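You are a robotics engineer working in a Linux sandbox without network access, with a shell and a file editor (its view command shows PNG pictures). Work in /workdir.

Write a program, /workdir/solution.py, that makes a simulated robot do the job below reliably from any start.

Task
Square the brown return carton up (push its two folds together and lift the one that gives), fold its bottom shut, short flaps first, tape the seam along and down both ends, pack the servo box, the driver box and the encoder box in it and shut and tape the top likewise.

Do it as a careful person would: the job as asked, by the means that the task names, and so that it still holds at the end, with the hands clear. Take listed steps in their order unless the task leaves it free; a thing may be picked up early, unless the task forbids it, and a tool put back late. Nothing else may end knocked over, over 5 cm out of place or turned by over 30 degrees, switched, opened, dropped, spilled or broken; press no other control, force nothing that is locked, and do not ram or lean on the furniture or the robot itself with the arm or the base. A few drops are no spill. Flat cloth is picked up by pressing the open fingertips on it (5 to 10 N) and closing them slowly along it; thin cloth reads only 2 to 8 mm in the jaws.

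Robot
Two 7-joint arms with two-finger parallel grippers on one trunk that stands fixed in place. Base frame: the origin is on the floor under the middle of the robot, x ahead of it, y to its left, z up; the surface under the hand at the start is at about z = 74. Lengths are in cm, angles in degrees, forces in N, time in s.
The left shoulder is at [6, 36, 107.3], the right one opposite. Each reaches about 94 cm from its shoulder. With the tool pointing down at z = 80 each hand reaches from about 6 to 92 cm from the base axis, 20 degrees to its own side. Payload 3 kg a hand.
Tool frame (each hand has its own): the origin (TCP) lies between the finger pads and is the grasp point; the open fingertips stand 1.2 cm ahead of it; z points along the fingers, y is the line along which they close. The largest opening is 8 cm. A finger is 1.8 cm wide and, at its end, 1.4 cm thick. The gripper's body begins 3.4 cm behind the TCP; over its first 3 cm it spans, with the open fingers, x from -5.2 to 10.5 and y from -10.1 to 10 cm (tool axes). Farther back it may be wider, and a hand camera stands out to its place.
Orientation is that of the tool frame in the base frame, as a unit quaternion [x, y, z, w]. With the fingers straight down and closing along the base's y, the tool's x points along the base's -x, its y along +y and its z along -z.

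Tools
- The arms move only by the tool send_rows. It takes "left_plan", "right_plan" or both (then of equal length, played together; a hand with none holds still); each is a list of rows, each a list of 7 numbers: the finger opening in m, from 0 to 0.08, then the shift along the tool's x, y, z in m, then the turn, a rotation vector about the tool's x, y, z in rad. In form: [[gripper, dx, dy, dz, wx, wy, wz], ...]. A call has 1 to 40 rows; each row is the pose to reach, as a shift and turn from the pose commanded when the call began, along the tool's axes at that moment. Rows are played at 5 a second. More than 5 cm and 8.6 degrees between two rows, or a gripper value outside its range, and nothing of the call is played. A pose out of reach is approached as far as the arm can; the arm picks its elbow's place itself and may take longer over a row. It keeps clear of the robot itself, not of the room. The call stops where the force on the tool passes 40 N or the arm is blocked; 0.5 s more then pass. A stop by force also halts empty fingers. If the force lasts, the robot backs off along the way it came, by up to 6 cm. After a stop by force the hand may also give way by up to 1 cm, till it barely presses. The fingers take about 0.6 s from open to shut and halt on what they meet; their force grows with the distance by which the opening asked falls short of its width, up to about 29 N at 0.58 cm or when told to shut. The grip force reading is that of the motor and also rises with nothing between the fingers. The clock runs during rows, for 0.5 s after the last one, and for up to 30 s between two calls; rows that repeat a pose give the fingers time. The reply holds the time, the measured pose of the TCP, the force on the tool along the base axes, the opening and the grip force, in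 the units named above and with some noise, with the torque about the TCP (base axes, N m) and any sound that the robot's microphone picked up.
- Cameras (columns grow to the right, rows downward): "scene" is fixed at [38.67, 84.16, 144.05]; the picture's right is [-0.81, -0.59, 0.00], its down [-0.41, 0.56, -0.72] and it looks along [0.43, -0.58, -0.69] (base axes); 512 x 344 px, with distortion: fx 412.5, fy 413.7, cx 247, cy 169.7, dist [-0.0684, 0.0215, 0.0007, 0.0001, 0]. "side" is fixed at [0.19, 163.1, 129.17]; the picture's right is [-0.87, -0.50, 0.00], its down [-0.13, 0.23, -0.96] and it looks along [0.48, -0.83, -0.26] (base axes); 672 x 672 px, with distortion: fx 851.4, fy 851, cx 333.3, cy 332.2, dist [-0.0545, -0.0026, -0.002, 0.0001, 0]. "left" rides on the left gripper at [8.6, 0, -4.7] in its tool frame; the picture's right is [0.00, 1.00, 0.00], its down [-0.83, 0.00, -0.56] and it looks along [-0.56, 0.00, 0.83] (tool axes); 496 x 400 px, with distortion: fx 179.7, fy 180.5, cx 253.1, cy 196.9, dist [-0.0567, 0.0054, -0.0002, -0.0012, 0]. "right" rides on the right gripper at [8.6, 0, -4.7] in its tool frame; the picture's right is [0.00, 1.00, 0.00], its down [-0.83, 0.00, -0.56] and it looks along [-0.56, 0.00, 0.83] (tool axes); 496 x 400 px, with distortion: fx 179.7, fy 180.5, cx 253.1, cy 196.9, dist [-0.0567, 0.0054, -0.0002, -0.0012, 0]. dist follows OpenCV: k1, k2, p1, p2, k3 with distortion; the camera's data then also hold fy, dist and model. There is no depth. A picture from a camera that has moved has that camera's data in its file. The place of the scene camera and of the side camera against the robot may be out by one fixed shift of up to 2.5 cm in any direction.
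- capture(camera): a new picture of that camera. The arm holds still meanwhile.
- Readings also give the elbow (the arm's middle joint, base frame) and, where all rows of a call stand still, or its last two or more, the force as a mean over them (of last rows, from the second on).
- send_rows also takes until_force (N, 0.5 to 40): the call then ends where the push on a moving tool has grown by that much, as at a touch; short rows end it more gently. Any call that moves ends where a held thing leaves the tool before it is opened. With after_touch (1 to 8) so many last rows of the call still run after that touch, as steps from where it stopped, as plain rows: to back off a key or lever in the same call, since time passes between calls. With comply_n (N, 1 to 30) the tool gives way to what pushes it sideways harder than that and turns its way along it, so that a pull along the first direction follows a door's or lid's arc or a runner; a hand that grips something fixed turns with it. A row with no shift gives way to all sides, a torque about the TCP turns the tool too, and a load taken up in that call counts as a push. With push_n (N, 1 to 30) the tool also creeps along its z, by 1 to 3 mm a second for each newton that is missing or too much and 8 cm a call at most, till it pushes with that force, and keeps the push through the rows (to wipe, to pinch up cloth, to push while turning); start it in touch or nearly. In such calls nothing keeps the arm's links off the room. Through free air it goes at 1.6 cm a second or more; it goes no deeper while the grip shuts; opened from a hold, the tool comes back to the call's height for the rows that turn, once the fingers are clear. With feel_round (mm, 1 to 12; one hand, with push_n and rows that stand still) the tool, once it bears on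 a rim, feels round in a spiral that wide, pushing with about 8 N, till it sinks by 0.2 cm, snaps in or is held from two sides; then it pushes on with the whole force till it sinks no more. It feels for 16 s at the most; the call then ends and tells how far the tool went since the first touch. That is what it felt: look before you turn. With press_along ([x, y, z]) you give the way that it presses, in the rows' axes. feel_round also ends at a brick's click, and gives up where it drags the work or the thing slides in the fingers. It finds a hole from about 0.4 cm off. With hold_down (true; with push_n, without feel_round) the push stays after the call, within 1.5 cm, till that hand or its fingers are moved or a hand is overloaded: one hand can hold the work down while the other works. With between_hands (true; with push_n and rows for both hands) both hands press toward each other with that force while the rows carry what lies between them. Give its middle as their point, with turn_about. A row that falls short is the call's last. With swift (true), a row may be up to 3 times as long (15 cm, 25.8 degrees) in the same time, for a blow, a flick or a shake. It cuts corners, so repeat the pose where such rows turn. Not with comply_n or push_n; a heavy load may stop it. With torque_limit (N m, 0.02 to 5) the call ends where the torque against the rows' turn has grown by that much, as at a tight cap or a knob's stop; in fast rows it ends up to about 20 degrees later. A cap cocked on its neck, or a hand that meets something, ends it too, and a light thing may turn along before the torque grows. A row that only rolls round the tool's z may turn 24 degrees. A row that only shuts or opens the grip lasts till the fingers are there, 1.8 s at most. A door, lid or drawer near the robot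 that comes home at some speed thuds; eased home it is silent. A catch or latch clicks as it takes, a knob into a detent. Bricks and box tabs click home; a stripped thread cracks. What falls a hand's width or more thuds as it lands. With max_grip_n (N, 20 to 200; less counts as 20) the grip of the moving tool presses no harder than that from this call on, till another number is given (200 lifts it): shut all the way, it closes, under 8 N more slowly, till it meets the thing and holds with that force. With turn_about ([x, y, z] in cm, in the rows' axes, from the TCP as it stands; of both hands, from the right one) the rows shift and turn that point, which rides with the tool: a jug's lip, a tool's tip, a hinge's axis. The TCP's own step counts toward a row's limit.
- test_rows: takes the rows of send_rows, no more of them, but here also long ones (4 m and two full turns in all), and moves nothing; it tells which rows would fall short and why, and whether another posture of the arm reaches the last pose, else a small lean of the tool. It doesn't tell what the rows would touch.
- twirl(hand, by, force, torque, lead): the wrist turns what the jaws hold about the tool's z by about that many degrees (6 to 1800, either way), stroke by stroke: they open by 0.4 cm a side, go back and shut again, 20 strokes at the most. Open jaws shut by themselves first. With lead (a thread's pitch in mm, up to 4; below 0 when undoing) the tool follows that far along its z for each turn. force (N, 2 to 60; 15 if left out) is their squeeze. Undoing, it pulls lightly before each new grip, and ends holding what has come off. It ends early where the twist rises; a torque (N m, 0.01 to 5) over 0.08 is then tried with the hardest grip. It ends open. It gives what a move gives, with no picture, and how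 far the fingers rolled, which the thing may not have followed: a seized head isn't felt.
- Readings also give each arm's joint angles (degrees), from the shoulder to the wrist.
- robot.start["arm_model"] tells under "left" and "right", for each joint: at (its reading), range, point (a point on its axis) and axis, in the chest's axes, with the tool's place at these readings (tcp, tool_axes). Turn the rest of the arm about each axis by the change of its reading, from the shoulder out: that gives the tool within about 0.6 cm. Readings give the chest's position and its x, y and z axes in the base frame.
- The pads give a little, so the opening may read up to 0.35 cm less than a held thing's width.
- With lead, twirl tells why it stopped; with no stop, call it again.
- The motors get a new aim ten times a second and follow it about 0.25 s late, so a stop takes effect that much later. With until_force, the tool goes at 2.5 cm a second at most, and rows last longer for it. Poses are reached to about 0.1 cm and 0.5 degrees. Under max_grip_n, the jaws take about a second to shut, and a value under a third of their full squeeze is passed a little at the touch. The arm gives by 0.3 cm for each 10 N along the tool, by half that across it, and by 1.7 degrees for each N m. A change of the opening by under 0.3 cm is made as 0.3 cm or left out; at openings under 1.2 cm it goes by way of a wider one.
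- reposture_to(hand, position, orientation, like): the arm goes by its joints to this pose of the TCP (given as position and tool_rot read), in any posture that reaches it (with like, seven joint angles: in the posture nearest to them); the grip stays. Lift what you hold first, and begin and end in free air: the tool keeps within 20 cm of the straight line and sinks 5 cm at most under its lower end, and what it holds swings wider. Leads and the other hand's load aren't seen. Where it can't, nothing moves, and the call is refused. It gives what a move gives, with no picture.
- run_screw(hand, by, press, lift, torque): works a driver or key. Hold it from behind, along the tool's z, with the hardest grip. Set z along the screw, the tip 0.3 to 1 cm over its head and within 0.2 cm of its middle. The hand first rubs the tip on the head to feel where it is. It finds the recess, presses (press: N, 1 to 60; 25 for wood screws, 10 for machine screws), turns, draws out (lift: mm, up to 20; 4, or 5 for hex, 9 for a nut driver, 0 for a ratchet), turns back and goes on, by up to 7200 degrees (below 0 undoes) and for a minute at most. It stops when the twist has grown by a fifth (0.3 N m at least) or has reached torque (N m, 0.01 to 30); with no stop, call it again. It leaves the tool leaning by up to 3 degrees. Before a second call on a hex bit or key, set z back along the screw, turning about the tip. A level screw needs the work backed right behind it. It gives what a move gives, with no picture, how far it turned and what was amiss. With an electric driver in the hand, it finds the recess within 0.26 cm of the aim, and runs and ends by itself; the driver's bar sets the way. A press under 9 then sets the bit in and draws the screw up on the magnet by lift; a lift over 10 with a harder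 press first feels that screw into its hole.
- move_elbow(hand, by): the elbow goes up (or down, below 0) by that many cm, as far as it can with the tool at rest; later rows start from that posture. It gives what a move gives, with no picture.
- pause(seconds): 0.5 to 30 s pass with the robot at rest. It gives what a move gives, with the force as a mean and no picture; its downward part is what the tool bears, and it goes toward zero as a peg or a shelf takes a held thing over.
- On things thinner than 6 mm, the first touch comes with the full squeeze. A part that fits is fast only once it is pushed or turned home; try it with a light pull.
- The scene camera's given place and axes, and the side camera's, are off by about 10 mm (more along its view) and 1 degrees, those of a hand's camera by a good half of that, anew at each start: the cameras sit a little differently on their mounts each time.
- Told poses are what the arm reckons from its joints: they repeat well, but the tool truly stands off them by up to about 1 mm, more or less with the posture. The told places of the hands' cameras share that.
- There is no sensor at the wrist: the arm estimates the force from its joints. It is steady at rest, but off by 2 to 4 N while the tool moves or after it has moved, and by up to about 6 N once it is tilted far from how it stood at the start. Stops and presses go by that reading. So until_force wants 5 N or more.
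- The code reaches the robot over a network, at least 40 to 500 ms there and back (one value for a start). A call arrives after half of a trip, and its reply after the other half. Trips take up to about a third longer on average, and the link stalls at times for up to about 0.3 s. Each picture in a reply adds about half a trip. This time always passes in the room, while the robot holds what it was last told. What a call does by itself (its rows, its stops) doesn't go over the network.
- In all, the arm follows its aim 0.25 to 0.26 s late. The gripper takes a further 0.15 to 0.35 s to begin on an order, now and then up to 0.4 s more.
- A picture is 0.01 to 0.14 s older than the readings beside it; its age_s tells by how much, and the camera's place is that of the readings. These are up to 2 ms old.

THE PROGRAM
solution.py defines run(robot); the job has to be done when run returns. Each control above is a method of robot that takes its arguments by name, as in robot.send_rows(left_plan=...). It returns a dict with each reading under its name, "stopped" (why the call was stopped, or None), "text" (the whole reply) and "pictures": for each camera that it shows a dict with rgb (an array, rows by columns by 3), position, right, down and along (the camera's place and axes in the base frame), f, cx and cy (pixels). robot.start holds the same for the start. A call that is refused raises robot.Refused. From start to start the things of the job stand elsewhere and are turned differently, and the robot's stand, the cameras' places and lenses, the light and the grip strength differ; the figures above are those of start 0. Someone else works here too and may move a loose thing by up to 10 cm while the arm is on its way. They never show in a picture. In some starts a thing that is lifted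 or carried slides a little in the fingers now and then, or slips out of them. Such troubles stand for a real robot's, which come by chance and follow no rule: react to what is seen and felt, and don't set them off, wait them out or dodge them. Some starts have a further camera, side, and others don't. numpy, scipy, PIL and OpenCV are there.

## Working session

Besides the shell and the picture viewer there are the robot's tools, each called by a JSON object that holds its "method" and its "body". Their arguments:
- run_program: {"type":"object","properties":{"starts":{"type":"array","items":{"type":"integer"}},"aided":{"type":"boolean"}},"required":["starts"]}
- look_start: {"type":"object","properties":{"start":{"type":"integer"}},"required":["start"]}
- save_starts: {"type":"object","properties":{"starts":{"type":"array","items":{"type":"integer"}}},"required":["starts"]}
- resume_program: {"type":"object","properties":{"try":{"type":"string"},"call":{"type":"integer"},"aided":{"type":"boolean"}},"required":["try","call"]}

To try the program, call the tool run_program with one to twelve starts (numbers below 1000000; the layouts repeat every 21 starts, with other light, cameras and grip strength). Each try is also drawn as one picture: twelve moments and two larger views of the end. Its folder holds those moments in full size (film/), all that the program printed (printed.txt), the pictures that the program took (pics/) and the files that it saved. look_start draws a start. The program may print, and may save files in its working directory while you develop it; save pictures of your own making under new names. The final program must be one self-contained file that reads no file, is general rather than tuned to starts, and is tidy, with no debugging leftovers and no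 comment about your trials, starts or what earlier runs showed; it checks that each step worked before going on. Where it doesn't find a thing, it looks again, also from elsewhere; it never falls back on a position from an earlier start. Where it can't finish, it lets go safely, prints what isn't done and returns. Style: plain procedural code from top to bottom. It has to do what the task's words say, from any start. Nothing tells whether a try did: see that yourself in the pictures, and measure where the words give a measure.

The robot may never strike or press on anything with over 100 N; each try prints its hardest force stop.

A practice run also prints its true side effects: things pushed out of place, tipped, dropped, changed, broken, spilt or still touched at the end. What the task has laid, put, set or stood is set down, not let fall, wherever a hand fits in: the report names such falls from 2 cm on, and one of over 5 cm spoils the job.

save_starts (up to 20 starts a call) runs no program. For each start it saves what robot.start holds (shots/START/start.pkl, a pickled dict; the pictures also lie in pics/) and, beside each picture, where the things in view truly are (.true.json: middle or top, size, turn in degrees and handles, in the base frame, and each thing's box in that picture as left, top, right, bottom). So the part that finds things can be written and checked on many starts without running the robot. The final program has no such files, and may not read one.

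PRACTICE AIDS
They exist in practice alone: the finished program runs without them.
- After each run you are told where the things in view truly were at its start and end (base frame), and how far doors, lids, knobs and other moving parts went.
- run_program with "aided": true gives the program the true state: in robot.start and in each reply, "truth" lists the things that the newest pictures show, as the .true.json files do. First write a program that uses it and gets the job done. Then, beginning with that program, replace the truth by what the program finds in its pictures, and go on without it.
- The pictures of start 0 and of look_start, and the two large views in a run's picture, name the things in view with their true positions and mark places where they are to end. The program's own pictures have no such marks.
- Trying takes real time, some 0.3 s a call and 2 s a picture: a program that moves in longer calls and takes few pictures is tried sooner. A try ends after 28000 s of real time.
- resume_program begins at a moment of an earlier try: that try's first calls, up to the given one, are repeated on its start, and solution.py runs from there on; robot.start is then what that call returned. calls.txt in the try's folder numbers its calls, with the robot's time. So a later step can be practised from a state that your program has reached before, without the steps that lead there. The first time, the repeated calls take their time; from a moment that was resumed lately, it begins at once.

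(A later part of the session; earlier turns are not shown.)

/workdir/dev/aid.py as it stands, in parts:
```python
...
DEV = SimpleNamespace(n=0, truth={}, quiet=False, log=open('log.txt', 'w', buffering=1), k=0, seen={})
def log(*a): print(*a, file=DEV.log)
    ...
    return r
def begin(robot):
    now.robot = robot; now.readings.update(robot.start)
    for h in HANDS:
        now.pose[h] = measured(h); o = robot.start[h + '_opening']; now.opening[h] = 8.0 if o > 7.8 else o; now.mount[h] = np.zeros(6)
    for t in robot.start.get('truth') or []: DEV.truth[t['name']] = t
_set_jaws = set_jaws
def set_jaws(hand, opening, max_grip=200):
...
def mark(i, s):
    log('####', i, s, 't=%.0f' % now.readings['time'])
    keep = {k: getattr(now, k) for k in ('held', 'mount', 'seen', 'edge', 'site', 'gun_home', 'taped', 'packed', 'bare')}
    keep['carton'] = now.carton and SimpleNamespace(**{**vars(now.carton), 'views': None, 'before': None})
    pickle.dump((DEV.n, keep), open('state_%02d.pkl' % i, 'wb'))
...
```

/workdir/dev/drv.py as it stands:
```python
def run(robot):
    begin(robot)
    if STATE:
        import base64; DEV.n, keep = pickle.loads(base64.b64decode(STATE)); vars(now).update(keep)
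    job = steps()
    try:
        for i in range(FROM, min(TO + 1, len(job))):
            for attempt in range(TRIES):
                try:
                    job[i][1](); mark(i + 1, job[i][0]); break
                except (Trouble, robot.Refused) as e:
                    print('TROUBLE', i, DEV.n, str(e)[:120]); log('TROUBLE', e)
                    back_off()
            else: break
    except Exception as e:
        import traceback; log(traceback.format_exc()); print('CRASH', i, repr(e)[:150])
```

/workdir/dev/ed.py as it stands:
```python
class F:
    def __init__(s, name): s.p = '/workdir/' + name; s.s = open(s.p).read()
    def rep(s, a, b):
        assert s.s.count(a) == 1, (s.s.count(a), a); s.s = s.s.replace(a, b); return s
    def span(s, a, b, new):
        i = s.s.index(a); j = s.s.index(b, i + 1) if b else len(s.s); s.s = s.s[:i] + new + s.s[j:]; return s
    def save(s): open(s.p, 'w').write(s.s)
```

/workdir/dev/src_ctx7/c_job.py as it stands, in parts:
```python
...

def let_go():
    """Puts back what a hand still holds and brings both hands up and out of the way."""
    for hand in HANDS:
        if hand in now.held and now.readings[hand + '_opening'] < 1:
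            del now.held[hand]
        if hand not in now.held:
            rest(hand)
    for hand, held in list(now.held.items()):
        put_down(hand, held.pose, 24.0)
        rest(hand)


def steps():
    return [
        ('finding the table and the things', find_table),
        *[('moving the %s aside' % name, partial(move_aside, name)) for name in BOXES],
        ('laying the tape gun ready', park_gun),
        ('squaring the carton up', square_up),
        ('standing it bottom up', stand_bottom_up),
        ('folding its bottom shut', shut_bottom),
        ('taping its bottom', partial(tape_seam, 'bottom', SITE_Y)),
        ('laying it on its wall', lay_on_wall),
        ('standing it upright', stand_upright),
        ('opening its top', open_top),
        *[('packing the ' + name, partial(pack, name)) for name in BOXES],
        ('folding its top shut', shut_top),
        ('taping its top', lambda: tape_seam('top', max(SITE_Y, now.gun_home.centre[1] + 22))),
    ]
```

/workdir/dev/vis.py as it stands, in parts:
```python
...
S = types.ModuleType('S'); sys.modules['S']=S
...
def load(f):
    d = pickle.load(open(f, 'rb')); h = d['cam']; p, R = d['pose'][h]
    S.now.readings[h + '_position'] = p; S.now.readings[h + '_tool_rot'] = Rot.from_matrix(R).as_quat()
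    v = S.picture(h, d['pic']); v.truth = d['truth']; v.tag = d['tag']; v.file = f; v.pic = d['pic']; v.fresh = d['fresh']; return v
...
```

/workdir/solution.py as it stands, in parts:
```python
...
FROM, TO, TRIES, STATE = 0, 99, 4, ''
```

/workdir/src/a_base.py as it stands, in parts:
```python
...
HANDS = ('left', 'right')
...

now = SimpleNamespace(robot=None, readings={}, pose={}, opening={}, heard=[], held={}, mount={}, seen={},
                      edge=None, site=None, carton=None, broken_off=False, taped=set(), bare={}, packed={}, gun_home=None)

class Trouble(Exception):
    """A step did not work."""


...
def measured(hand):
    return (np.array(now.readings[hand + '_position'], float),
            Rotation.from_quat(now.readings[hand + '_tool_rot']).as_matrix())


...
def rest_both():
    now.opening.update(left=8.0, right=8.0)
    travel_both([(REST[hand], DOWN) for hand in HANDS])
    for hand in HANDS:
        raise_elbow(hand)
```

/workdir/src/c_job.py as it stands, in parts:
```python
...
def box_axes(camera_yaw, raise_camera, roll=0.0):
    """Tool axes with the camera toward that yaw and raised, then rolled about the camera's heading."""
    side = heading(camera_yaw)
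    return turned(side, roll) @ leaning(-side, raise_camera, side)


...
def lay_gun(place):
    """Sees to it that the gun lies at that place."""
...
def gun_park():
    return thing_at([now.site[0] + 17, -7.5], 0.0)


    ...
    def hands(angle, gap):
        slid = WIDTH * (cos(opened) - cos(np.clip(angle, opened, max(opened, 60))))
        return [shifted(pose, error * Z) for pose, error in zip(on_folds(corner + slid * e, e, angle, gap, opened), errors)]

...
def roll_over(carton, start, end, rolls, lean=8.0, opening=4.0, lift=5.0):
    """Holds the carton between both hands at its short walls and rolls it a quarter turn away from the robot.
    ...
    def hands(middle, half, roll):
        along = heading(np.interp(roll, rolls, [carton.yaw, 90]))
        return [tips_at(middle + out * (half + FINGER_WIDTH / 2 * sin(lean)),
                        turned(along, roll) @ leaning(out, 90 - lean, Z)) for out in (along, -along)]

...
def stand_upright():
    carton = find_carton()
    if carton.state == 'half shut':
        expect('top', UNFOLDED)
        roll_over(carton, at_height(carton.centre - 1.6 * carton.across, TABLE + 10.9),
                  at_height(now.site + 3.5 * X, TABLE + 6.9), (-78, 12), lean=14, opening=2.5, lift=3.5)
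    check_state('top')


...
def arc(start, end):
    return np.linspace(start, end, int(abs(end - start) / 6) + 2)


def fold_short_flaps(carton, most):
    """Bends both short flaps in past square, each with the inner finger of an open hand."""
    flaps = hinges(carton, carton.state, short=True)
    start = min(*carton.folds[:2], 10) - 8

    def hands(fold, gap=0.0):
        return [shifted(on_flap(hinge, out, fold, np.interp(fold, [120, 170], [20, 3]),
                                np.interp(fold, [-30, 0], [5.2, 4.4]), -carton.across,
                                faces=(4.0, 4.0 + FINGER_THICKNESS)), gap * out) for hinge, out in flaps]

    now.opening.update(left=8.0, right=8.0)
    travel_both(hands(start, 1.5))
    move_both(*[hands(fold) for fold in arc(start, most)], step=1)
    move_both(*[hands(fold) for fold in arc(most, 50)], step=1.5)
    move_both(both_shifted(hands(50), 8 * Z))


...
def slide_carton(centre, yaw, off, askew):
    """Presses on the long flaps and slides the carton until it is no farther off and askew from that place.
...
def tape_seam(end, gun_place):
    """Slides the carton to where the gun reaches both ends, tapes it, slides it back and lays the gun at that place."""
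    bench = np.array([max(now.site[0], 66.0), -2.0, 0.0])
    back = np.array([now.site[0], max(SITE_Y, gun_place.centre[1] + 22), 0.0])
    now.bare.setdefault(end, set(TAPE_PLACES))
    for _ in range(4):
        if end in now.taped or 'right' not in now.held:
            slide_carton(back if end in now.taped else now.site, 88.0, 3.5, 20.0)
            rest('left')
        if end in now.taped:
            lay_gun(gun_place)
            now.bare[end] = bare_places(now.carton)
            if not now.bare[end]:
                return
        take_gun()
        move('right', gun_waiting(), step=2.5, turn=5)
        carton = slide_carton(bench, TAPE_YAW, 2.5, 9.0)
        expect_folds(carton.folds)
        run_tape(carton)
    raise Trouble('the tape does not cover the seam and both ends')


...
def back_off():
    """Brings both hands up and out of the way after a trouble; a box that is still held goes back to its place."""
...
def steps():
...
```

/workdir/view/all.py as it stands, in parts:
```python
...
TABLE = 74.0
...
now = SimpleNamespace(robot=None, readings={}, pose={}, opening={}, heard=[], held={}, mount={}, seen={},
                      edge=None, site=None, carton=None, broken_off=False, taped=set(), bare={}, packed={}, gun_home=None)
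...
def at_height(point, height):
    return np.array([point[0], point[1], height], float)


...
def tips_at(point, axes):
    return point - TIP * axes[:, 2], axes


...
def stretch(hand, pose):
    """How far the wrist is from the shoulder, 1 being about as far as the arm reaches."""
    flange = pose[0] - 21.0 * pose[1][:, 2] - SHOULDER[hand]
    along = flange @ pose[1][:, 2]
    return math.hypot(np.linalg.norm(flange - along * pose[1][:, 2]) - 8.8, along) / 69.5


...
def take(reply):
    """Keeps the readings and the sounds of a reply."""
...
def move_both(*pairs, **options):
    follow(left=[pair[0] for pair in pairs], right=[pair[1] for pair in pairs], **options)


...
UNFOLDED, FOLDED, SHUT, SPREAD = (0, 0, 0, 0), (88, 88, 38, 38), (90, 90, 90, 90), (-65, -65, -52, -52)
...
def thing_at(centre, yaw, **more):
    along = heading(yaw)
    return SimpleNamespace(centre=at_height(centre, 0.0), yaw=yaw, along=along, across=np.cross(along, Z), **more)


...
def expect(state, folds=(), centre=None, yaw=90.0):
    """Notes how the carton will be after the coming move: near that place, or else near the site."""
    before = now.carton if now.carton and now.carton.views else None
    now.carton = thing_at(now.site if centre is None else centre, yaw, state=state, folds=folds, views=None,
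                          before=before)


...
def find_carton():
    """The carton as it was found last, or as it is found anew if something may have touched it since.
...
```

```bash
cd /workdir; sed -n '/#### 14 /,/TROUBLE/p' runs/073_start1/log.txt | tail -12 | cut -c1-250; grep -h ">> " runs/073*/log.txt | grep -v "stopped" | cut -c1-170 | sed 's/row [0-9]*//g; s/by [0-9.]* cm.*//' | sort | uniq -c | sort -rn | head; grep -h "limit?" runs/073*/log.txt | head -20
```

```text
322 pick_up:767 R79.9,-26.4,82.5 F-0,1,1 o7.21 |   
   pre encoder box s0.65
324 pick_up:770 R79.8,-26.4,77.5 F-1,-0,1 o7.21 |   
325 pick_up:772 R79.8,-26.4,77.5 F-0,0,1 o4.90 | [encod_79.6,-26.5,75.7_y-167_t0]  
   grip right 17.1
326 pack:890 R79.8,-26.4,78.5 F0,2,-2 o4.90 | [encod_79.6,-26.5,76.7_y-167_t0]  
327 pack:891 R69.8,15.6,93.2 F-1,-0,-1 o4.90 | fb=90 [encod_70.0,15.5,91.1_y-7_t2]  
   >> right hand out of reach, approached as far as the arm can: row 35 (row 35: the arm is stretched; short by 0.5 cm and 1.0 degrees)
   limit? right [35.6, 72.1, 19.9, 25.8, -27.2, 79.8, -127.6]
328 pack:892 R69.6,15.8,81.5 F-1,1,1 o4.90 | [encod_69.9,15.8,79.4_y-7_t2]  stopped in row 27 (right hand): the force on the tool changed by as much as was asked; the commanded pose now lies on the row's line, as far along as the tool got
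   limit? right [38.7, 79.1, 7.1, 28.9, -15.8, 68.1, -127.8]
TROUBLE the encoder box did not go into the carton
      4    >> right hand out of reach, approached as far as the arm can:  (: the arm is stretched; short 
   limit? right [34.0, 80.0, 21.6, 31.9, -31.9, 66.5, -130.4]
   limit? right [34.0, 80.0, 21.6, 31.9, -31.9, 66.5, -130.5]
   limit? right [35.6, 72.1, 19.9, 25.8, -27.2, 79.8, -127.6]
   limit? right [38.7, 79.1, 7.1, 28.9, -15.8, 68.1, -127.8]
   limit? right [38.5, 78.7, 7.2, 29.5, -15.9, 67.9, -127.8]
   limit? right [38.5, 78.7, 7.2, 29.5, -15.9, 67.9, -127.8]
   limit? right [35.0, 72.4, 22.3, 25.4, -29.8, 79.4, -133.9]
   limit? right [36.6, 81.3, 15.0, 25.4, -24.3, 69.5, -133.6]
   limit? right [36.6, 81.1, 14.9, 25.8, -24.2, 69.4, -133.5]
   limit? right [36.6, 81.1, 14.9, 25.8, -24.2, 69.4, -133.4]
   limit? right [34.8, 73.3, 24.9, 24.1, -32.4, 80.3, -134.1]
   limit? right [35.5, 79.7, 17.2, 29.5, -26.9, 67.9, -132.7]
   limit? right [35.5, 80.2, 17.5, 28.5, -27.1, 68.3, -132.9]
   limit? right [35.5, 80.2, 17.5, 28.5, -27.1, 68.3, -132.9]
   limit? right [34.6, 74.1, 27.9, 23.0, -35.3, 80.9, -134.4]
   limit? right [35.1, 80.4, 19.7, 28.4, -29.3, 68.5, -132.8]
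   limit? right [34.9, 80.0, 19.8, 29.2, -29.4, 68.1, -132.6]
   limit? right [34.9, 80.0, 19.8, 29.2, -29.4, 68.1, -132.6]
   limit? right [54.6, 36.2, 0.7, 104.6, -72.4, 35.5, 115.6]
   limit? right [54.6, 36.2, 0.8, 104.6, -72.4, 35.5, 115.6]
```

```bash
cd /workdir; cat > /tmp/t.py <<'E'
exec(open('/workdir/dev/vis.py').read())
for x,y,r,roll in [(69.8,17.45,9,-3),(69.8,15.6,9,-3),(68.6,15.5,9,-3),(68.6,16.5,9,-3),(69.8,17.45,14,-3),(68.6,16.5,13,-3),(69.8,17.45,9,3)]:
    print(x,y,r,roll,['%.3f'%S.stretch('right',S.tips_at(np.array([x,y,z]),S.box_axes(-1,r,roll))) for z in (78.5,85,92)])
E
python3 /tmp/t.py; for d in runs/07[13]_start*; do echo $d $(grep -A12 '#### 11' $d/log.txt | grep -m1 'carton top' | cut -c1-45) $(python3 -c "
import pickle;print(pickle.load(open('$d/state_05.pkl','rb'))[1]['site'])" 2>/dev/null); done
```

```text
69.8 17.45 9 -3 ['1.051', '1.045', '1.049']
69.8 15.6 9 -3 ['1.033', '1.028', '1.031']
68.6 15.5 9 -3 ['1.020', '1.014', '1.017']
68.6 16.5 9 -3 ['1.029', '1.023', '1.027']
69.8 17.45 14 -3 ['1.033', '1.027', '1.029']
68.6 16.5 13 -3 ['1.015', '1.008', '1.011']
69.8 17.45 9 3 ['1.031', '1.024', '1.027']
runs/071_start13 carton top [68.08 17.73] 89 sh-0 s0.65 [-7 [68.10959095 18. 0. ]
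runs/071_start14 carton top [68.23 18.05] 89 sh-0 s0.60 [-7 [68.22677007 18. 0. ]
runs/071_start15 carton top [63.76 17.68] 90 sh-0 s0.64 [-7 [63.42397548 18. 0. ]
runs/071_start16 carton top [63.44 18.09] 90 sh-0 s0.65 [-6 [63.28919854 18. 0. ]
runs/073_start0 carton top [68.33 17.69] 89 sh-0 s0.65 [-7 [68.07352985 18. 0. ]
runs/073_start1 carton top [68.46 17.87] 90 sh-0 s0.65 [-7 [68.31123867 18. 0. ]
runs/073_start17 carton top [63.6 18.66] 89 sh-0 s0.62 [-7 [63.20271424 18. 0. ]
runs/073_start18 carton top [63.44 18.33] 90 sh-0 s0.65 [-7 [63.29543766 18. 0. ]
runs/073_start19 carton top [63.13 17.76] 89 sh-0 s0.62 [-7 [63.19579743 18. 0. ]
runs/073_start20 carton top [63.74 18.27] 90 sh0 s0.66 [-72 [63.42227048 18. 0. ]
```

```bash
cd /workdir; cat > /tmp/p.py <<'E'
exec(open('/workdir/dev/ed.py').read())
f = F('src/c_job.py')
f.rep("""        expect('top', UNFOLDED)
        roll_over(carton, at_height(carton.centre - 1.6 * carton.across, TABLE + 10.9),
                  at_height(now.site + 3.5 * X, TABLE + 6.9), (-78, 12), lean=14, opening=2.5, lift=3.5)
""", """        place = now.site - 0.8 * X - 3 * Y    # here the right hand reaches into its middle
        expect('top', UNFOLDED, place)
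        roll_over(carton, at_height(carton.centre - 1.6 * carton.across, TABLE + 10.9),
                  at_height(place + 3.5 * X, TABLE + 6.9), (-78, 12), lean=14, opening=2.5, lift=3.5)
""")
f.rep("now.site[0] + 17, -7.5", "now.site[0] + 18, -7.5")
f.rep("""        if end in now.taped or 'right' not in now.held:
            slide_carton(back if end in now.taped else now.site, 88.0, 3.5, 20.0)
""", """        if end in now.taped or 'right' not in now.held and find_carton().yaw > 110:
            slide_carton(back, 88.0, 3.5, 20.0)
""")
f.rep("""    move_both(*[hands(fold) for fold in arc(start, most)], step=1)
""", """    move_both(*[hands(fold) for fold in arc(start, most)], step=1)
    take(now.robot.pause(seconds=8))    # the creases set
""")
f.save()
E
python3 /tmp/p.py; grep -l "left the tool" runs/*/log.txt | while read f; do echo "== $f"; grep -B2 -A1 -m1 "left the tool" $f | cut -c1-210; done 2>/dev/null | tail -60
```

```text
== runs/056_start0/log.txt
258 pick_up:726 L73.7,58.4,78.3 F1,-1,2 o5.15 | [servo_73.6,58.6,76.1_y102_t0]  
259 pack:813 L73.7,58.4,79.3 F0,-1,-4 o5.15 | [servo_73.6,58.7,77.0_y102_t0]  
260 pack:814 L73.7,58.4,92.1 F2,-0,-1 o2.62 | rb=90 [servo_73.6,58.8,76.1_y102_t0]  stopped in row 5 (left hand): the held thing left the tool; the commanded pose is now the measured one
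TROUBLE stopped in row 5 (left hand): the held thing left the tool; the commanded pose is now the measured one
== runs/058_start1/log.txt
183 rest:225 L58.1,45.9,106.0 F0,-1,1 q-32,-2,22 | sw17.8,0.3  
184 raise_elbow:216 L58.0,46.0,106.0 F0,-1,0 R66.0,-24.0,104.1 F-1,1,-4 o2.21 q-41,10,54 | sw17.8,0.4  
185 put_down:744 R77.5,-12.5,84.9 F-1,-1,1 o0.00 q-7,51,32 | sw12.6,-7.0 thud stopped in row 12 (right hand): the held thing left the tool; the commanded pose is now the measured one
TROUBLE stopped in row 12 (right hand): the held thing left the tool; the commanded pose is now the measured one
== runs/058_start20/log.txt
27 pick_up:729 R61.7,-13.4,76.8 F0,1,1 o7.20 |   
28 pick_up:731 R61.7,-13.4,76.7 F-0,0,0 o4.92 | [encod_61.5,-13.5,75.7_y-143_t0]  
29 put_down:744 R61.3,-14.9,81.9 F-1,0,0 o3.62 | [encod_61.5,-13.8,75.7_y-145_t0]  stopped in row 6 (right hand): the held thing left the tool; the commanded pose is now the measured one
TROUBLE stopped in row 6 (right hand): the held thing left the tool; the commanded pose is now the measured one
== runs/067_start16/log.txt
28 pick_up:770 L69.3,50.3,77.3 F0,-1,2 o7.39 |   
29 pick_up:772 L69.3,50.3,77.3 F-1,-2,3 o5.15 |   
30 put_down:785 L62.2,57.9,81.2 F-1,-2,0 o3.88 q-50,37,29 | [servo_62.6,57.4,76.1_y-173_t0]  stopped in row 22 (left hand): the held thing left the tool; the commanded pose is now the measured one
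TROUBLE stopped in row 22 (left hand): the held thing left the tool; the commanded pose is now the measured one
== runs/073_start0/log.txt
   grip left 17.5
274 pack:890 L73.6,58.5,79.3 F2,0,-4 o5.13 | [servo_73.5,58.6,77.2_y102_t0]  
275 pack:891 L73.5,57.6,93.2 F1,3,-1 o3.48 q-36,39,25 | [servo_73.6,58.6,76.1_y102_t0] thud stopped in row 6 (left hand): the held thing left the tool; the commanded pose is now the measured one
TROUBLE stopped in row 6 (left hand): the held thing left the tool; the commanded pose is now the measured one
```

```bash
cd /workdir; cat dev/sm; cat > /tmp/p.py <<'E'
exec(open('/workdir/dev/ed.py').read())
f = F('src/a_base.py')
f.span("now = SimpleNamespace(robot=None", "\n\nclass Trouble", "now = SimpleNamespace()    # what is known of the robot and of the things; run fills it in\n").save()
f = F('src/c_job.py')
f.s += '''

def let_go():
    """Leaves both hands empty and clear; the gun goes to the side on which the carton is not."""
    back_off()
    if 'right' in now.held:
        on_bench = now.carton and find_carton().centre[1] < 10
        lay_gun(thing_at(now.site + 2.3 * X, 0.0) if on_bench else gun_park())
    rest_both()


def attempt(name, step):
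    """Runs a step, and after a trouble backs off and runs it again; tells whether it got done."""
    for tries in range(5):
        try:
            if tries:
                back_off()
            step()
            return True
        except (Trouble, now.robot.Refused) as trouble:
            print('While %s: %s' % (name, trouble))
    return False


def begin(robot):
    vars(now).update(robot=robot, readings=dict(robot.start), heard=[], held={}, seen={}, edge=None, site=None,
                     carton=None, broken_off=False, taped=set(), bare={}, packed={}, gun_home=None)
    now.pose = {hand: measured(hand) for hand in HANDS}
    now.opening = {hand: 8.0 for hand in HANDS}
    now.mount = {hand: np.zeros(6) for hand in HANDS}


def run(robot):
    begin(robot)
    job = steps()
    while job and attempt(*job[0]):
        job.pop(0)
    attempt('letting go', let_go if job else rest_both)
    print('Not done: ' + '; '.join(name for name, _ in job) if job else 'The carton is packed and taped.')
'''
f.save()
f = F('dev/aid.py')
f.span("def begin(robot):", "_set_jaws = set_jaws", '''_begin = begin
def begin(robot):
    _begin(robot)
    for h in HANDS:
        o = robot.start[h + '_opening']; now.opening[h] = 8.0 if o > 7.8 else o
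    for t in robot.start.get('truth') or []: DEV.truth[t['name']] = t
''').save()
open('/workdir/dev/drv.py', 'w').write('''def run(robot):
    begin(robot)
    if STATE:
        import base64; DEV.n, keep = pickle.loads(base64.b64decode(STATE)); vars(now).update(keep)
    job = steps()
    def logged(i):
        def step():
            try: job[i][1]()
            except (Trouble, robot.Refused) as e:
                log('TROUBLE', i, DEV.n, e); DEV.tries = getattr(DEV, 'tries', 0) + 1
                if DEV.tries >= TRIES: raise RuntimeError(str(e))
                raise Trouble('%d %s' % (DEV.n, str(e)[:70]))
        return step
    try:
        for i in range(FROM, min(TO + 1, len(job))):
            DEV.tries = 0
            if not attempt(str(i), logged(i)): break
            mark(i + 1, job[i][0])
        else: print('DONE')
    except Exception as e:
        import traceback; log(traceback.format_exc()); print('END', i, repr(e)[:150])
''')
E
python3 /tmp/p.py; sed -i "s/^sys.path.*/&/" dev/vis.py; grep -n "now" dev/vis.py dev/off.py | head; dev/go 0 99 - 4
```

```text
#!/usr/bin/env python3
"""sm RUNPREFIX: short summary of the logs"""
import sys, glob, re
for d in sorted(glob.glob('/workdir/runs/%s*' % sys.argv[1])):
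    try: L = open(d + '/log.txt').read().splitlines()
    except OSError: continue
    last = [l for l in L if l.startswith('####')]; out = []
    step = 0; low = {}
    for i, l in enumerate(L):
        if l.startswith('####'): step = int(l.split()[1])
        if l.startswith('TROUBLE'): out.append('  T@%d call %s: %s' % (step, [x for x in L[:i] if x[:1].isdigit()][-1].split()[0], l[8:110]))
        if l.startswith('Traceback'): out.append('  CRASH ' + ' | '.join(L[i:][-5:])[:300])
        m = re.match(r'\s+(found inside|found|carton|pre) ([a-z]+).* s(-?\d\.\d+)', l)
        if m:
            k = ('in' if 'inside' in l else 'p' if 'pre ' in l else '') + m.group(2)[:3]; low[k] = min(low.get(k, 1), float(m.group(3)))
            e = re.search(r'err \[\s*(\S+)\s+(\S+?)\s*\] (\S+)', l)
            if e and (max(abs(float(e.group(1))), abs(float(e.group(2)))) > 0.6 or abs(float(e.group(3))) > 3.5): out.append('  E@%d' % step + l[:130])
        if re.match(r'\s+tape ', l):
            v = list(map(int, l.split()[1:])); low['wall'] = min(low.get('wall', 1), min(v[:2] + v[-2:]) / 100); low['seam'] = min(low.get('seam', 1), min(v[2:-2]) / 100)
        if re.search(r'thud|crack|crunch|tear', l): out.append('  S@%d ' % step + l[:20] + ' ' + l[-60:])
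    print(d.split('/')[-1], last[-1][5:] if last else '-', ' '.join('%s%.0f' % (k, 100 * v) for k, v in low.items())); 
    for o in out[:10]: print(o)
dev/vis.py:7:S.now.mount.update(left=np.zeros(6), right=np.zeros(6))
dev/vis.py:10:    S.now.readings[h + '_position'] = p; S.now.readings[h + '_tool_rot'] = Rot.from_matrix(R).as_quat()
dev/vis.py:18:        M[k] = dict(S.now.mount); pickle.dump(M, open(c, 'wb'))
dev/vis.py:19:    S.now.mount.update(M[k])
```

```bash
cd /workdir; sed -i '7s/.*/vars(S.now).update(readings={}, heard=[], held={}, seen={}, edge=None, site=None, carton=None, broken_off=False, taped=set(), bare={}, packed={}, gun_home=None, pose={}, opening={}, mount=dict(left=np.zeros(6), right=np.zeros(6)))/' dev/vis.py; python3 - <<'E'
exec(open('/workdir/dev/ed.py').read())
f=F('dev/sm')
f.rep("""' '.join('%s%.0f' % (k, 100 * v) for k, v in low.items())); """, """' '.join('%s%.0f' % (k, 100 * v) for k, v in low.items() if v < dict(wall=.2, seam=.4, bot=.53, top=.53, ope=.53, hal=.53).get(k, .68)), 'slide %s' % max([abs(float(x)) for x in re.findall(r'sw[-\\d.]+,(\\S+)', ' '.join(L))] or [0]), 'slides', sum('slide_carton' in l for l in L), 'grip', max([float(l.split()[-1]) for l in L if l.startswith('   grip')] or [0]))""")
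f.rep("last[-1][5:] if last else '-'", "last[-1].split()[1] + ' ' + last[-1].split()[-1] if last else '-'")
f.save()
E
dev/sm 073; cat src/*.py > dev/best_ctx8a.py
```

```text
073_start0 17 t=1070 inser48 slide 0.4 slides 4 grip 29.4
  S@12 275 pack:891 L73.5,5 ng left the tool; the commanded pose is now the measured one
  T@12 call 275: stopped in row 6 (left hand): the held thing left the tool; the commanded pose is now the measured one
  E@12   found inside servo box [73.1 14.8 85.2] s0.48 err [ -0.46 -43.8 ] -16.8
073_start1 14 t=746 fla61 penc65 slide 0.4 slides 2 grip 30.1
  T@14 call 328: the encoder box did not go into the carton
  T@14 call 357: the encoder box did not go into the carton
  T@14 call 384: the encoder box did not go into the carton
  T@14 call 411: the encoder box did not go into the carton
073_start17 17 t=1071 ope52 bot51 top50 slide 0.2 slides 6 grip 40.3
  T@7 call 102: stopped in row 11 (left hand): the force on the tool passed its limit at 47 N (the readings are from a
  E@10   carton top [63.58 18.52] 90 sh-1 s0.50 [ 1 -3  4  2] err [0.16 0.66] -0.4 true [0, 0, 1, 5]
073_start18 17 t=1044  slide 0.2 slides 5 grip 40.3
073_start19 17 t=1108 ptap63 slide 0.4 slides 4 grip 39.3
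073_start20 17 t=1098 ptap65 top52 slide 0.5 slides 5 grip 30.7
  E@16   carton top [66.1 -1. ] 174 sh-1 s0.52 [91 86 46 44] err [0.15 0.64] 0.1 true [86, 86, 44, 43]
```

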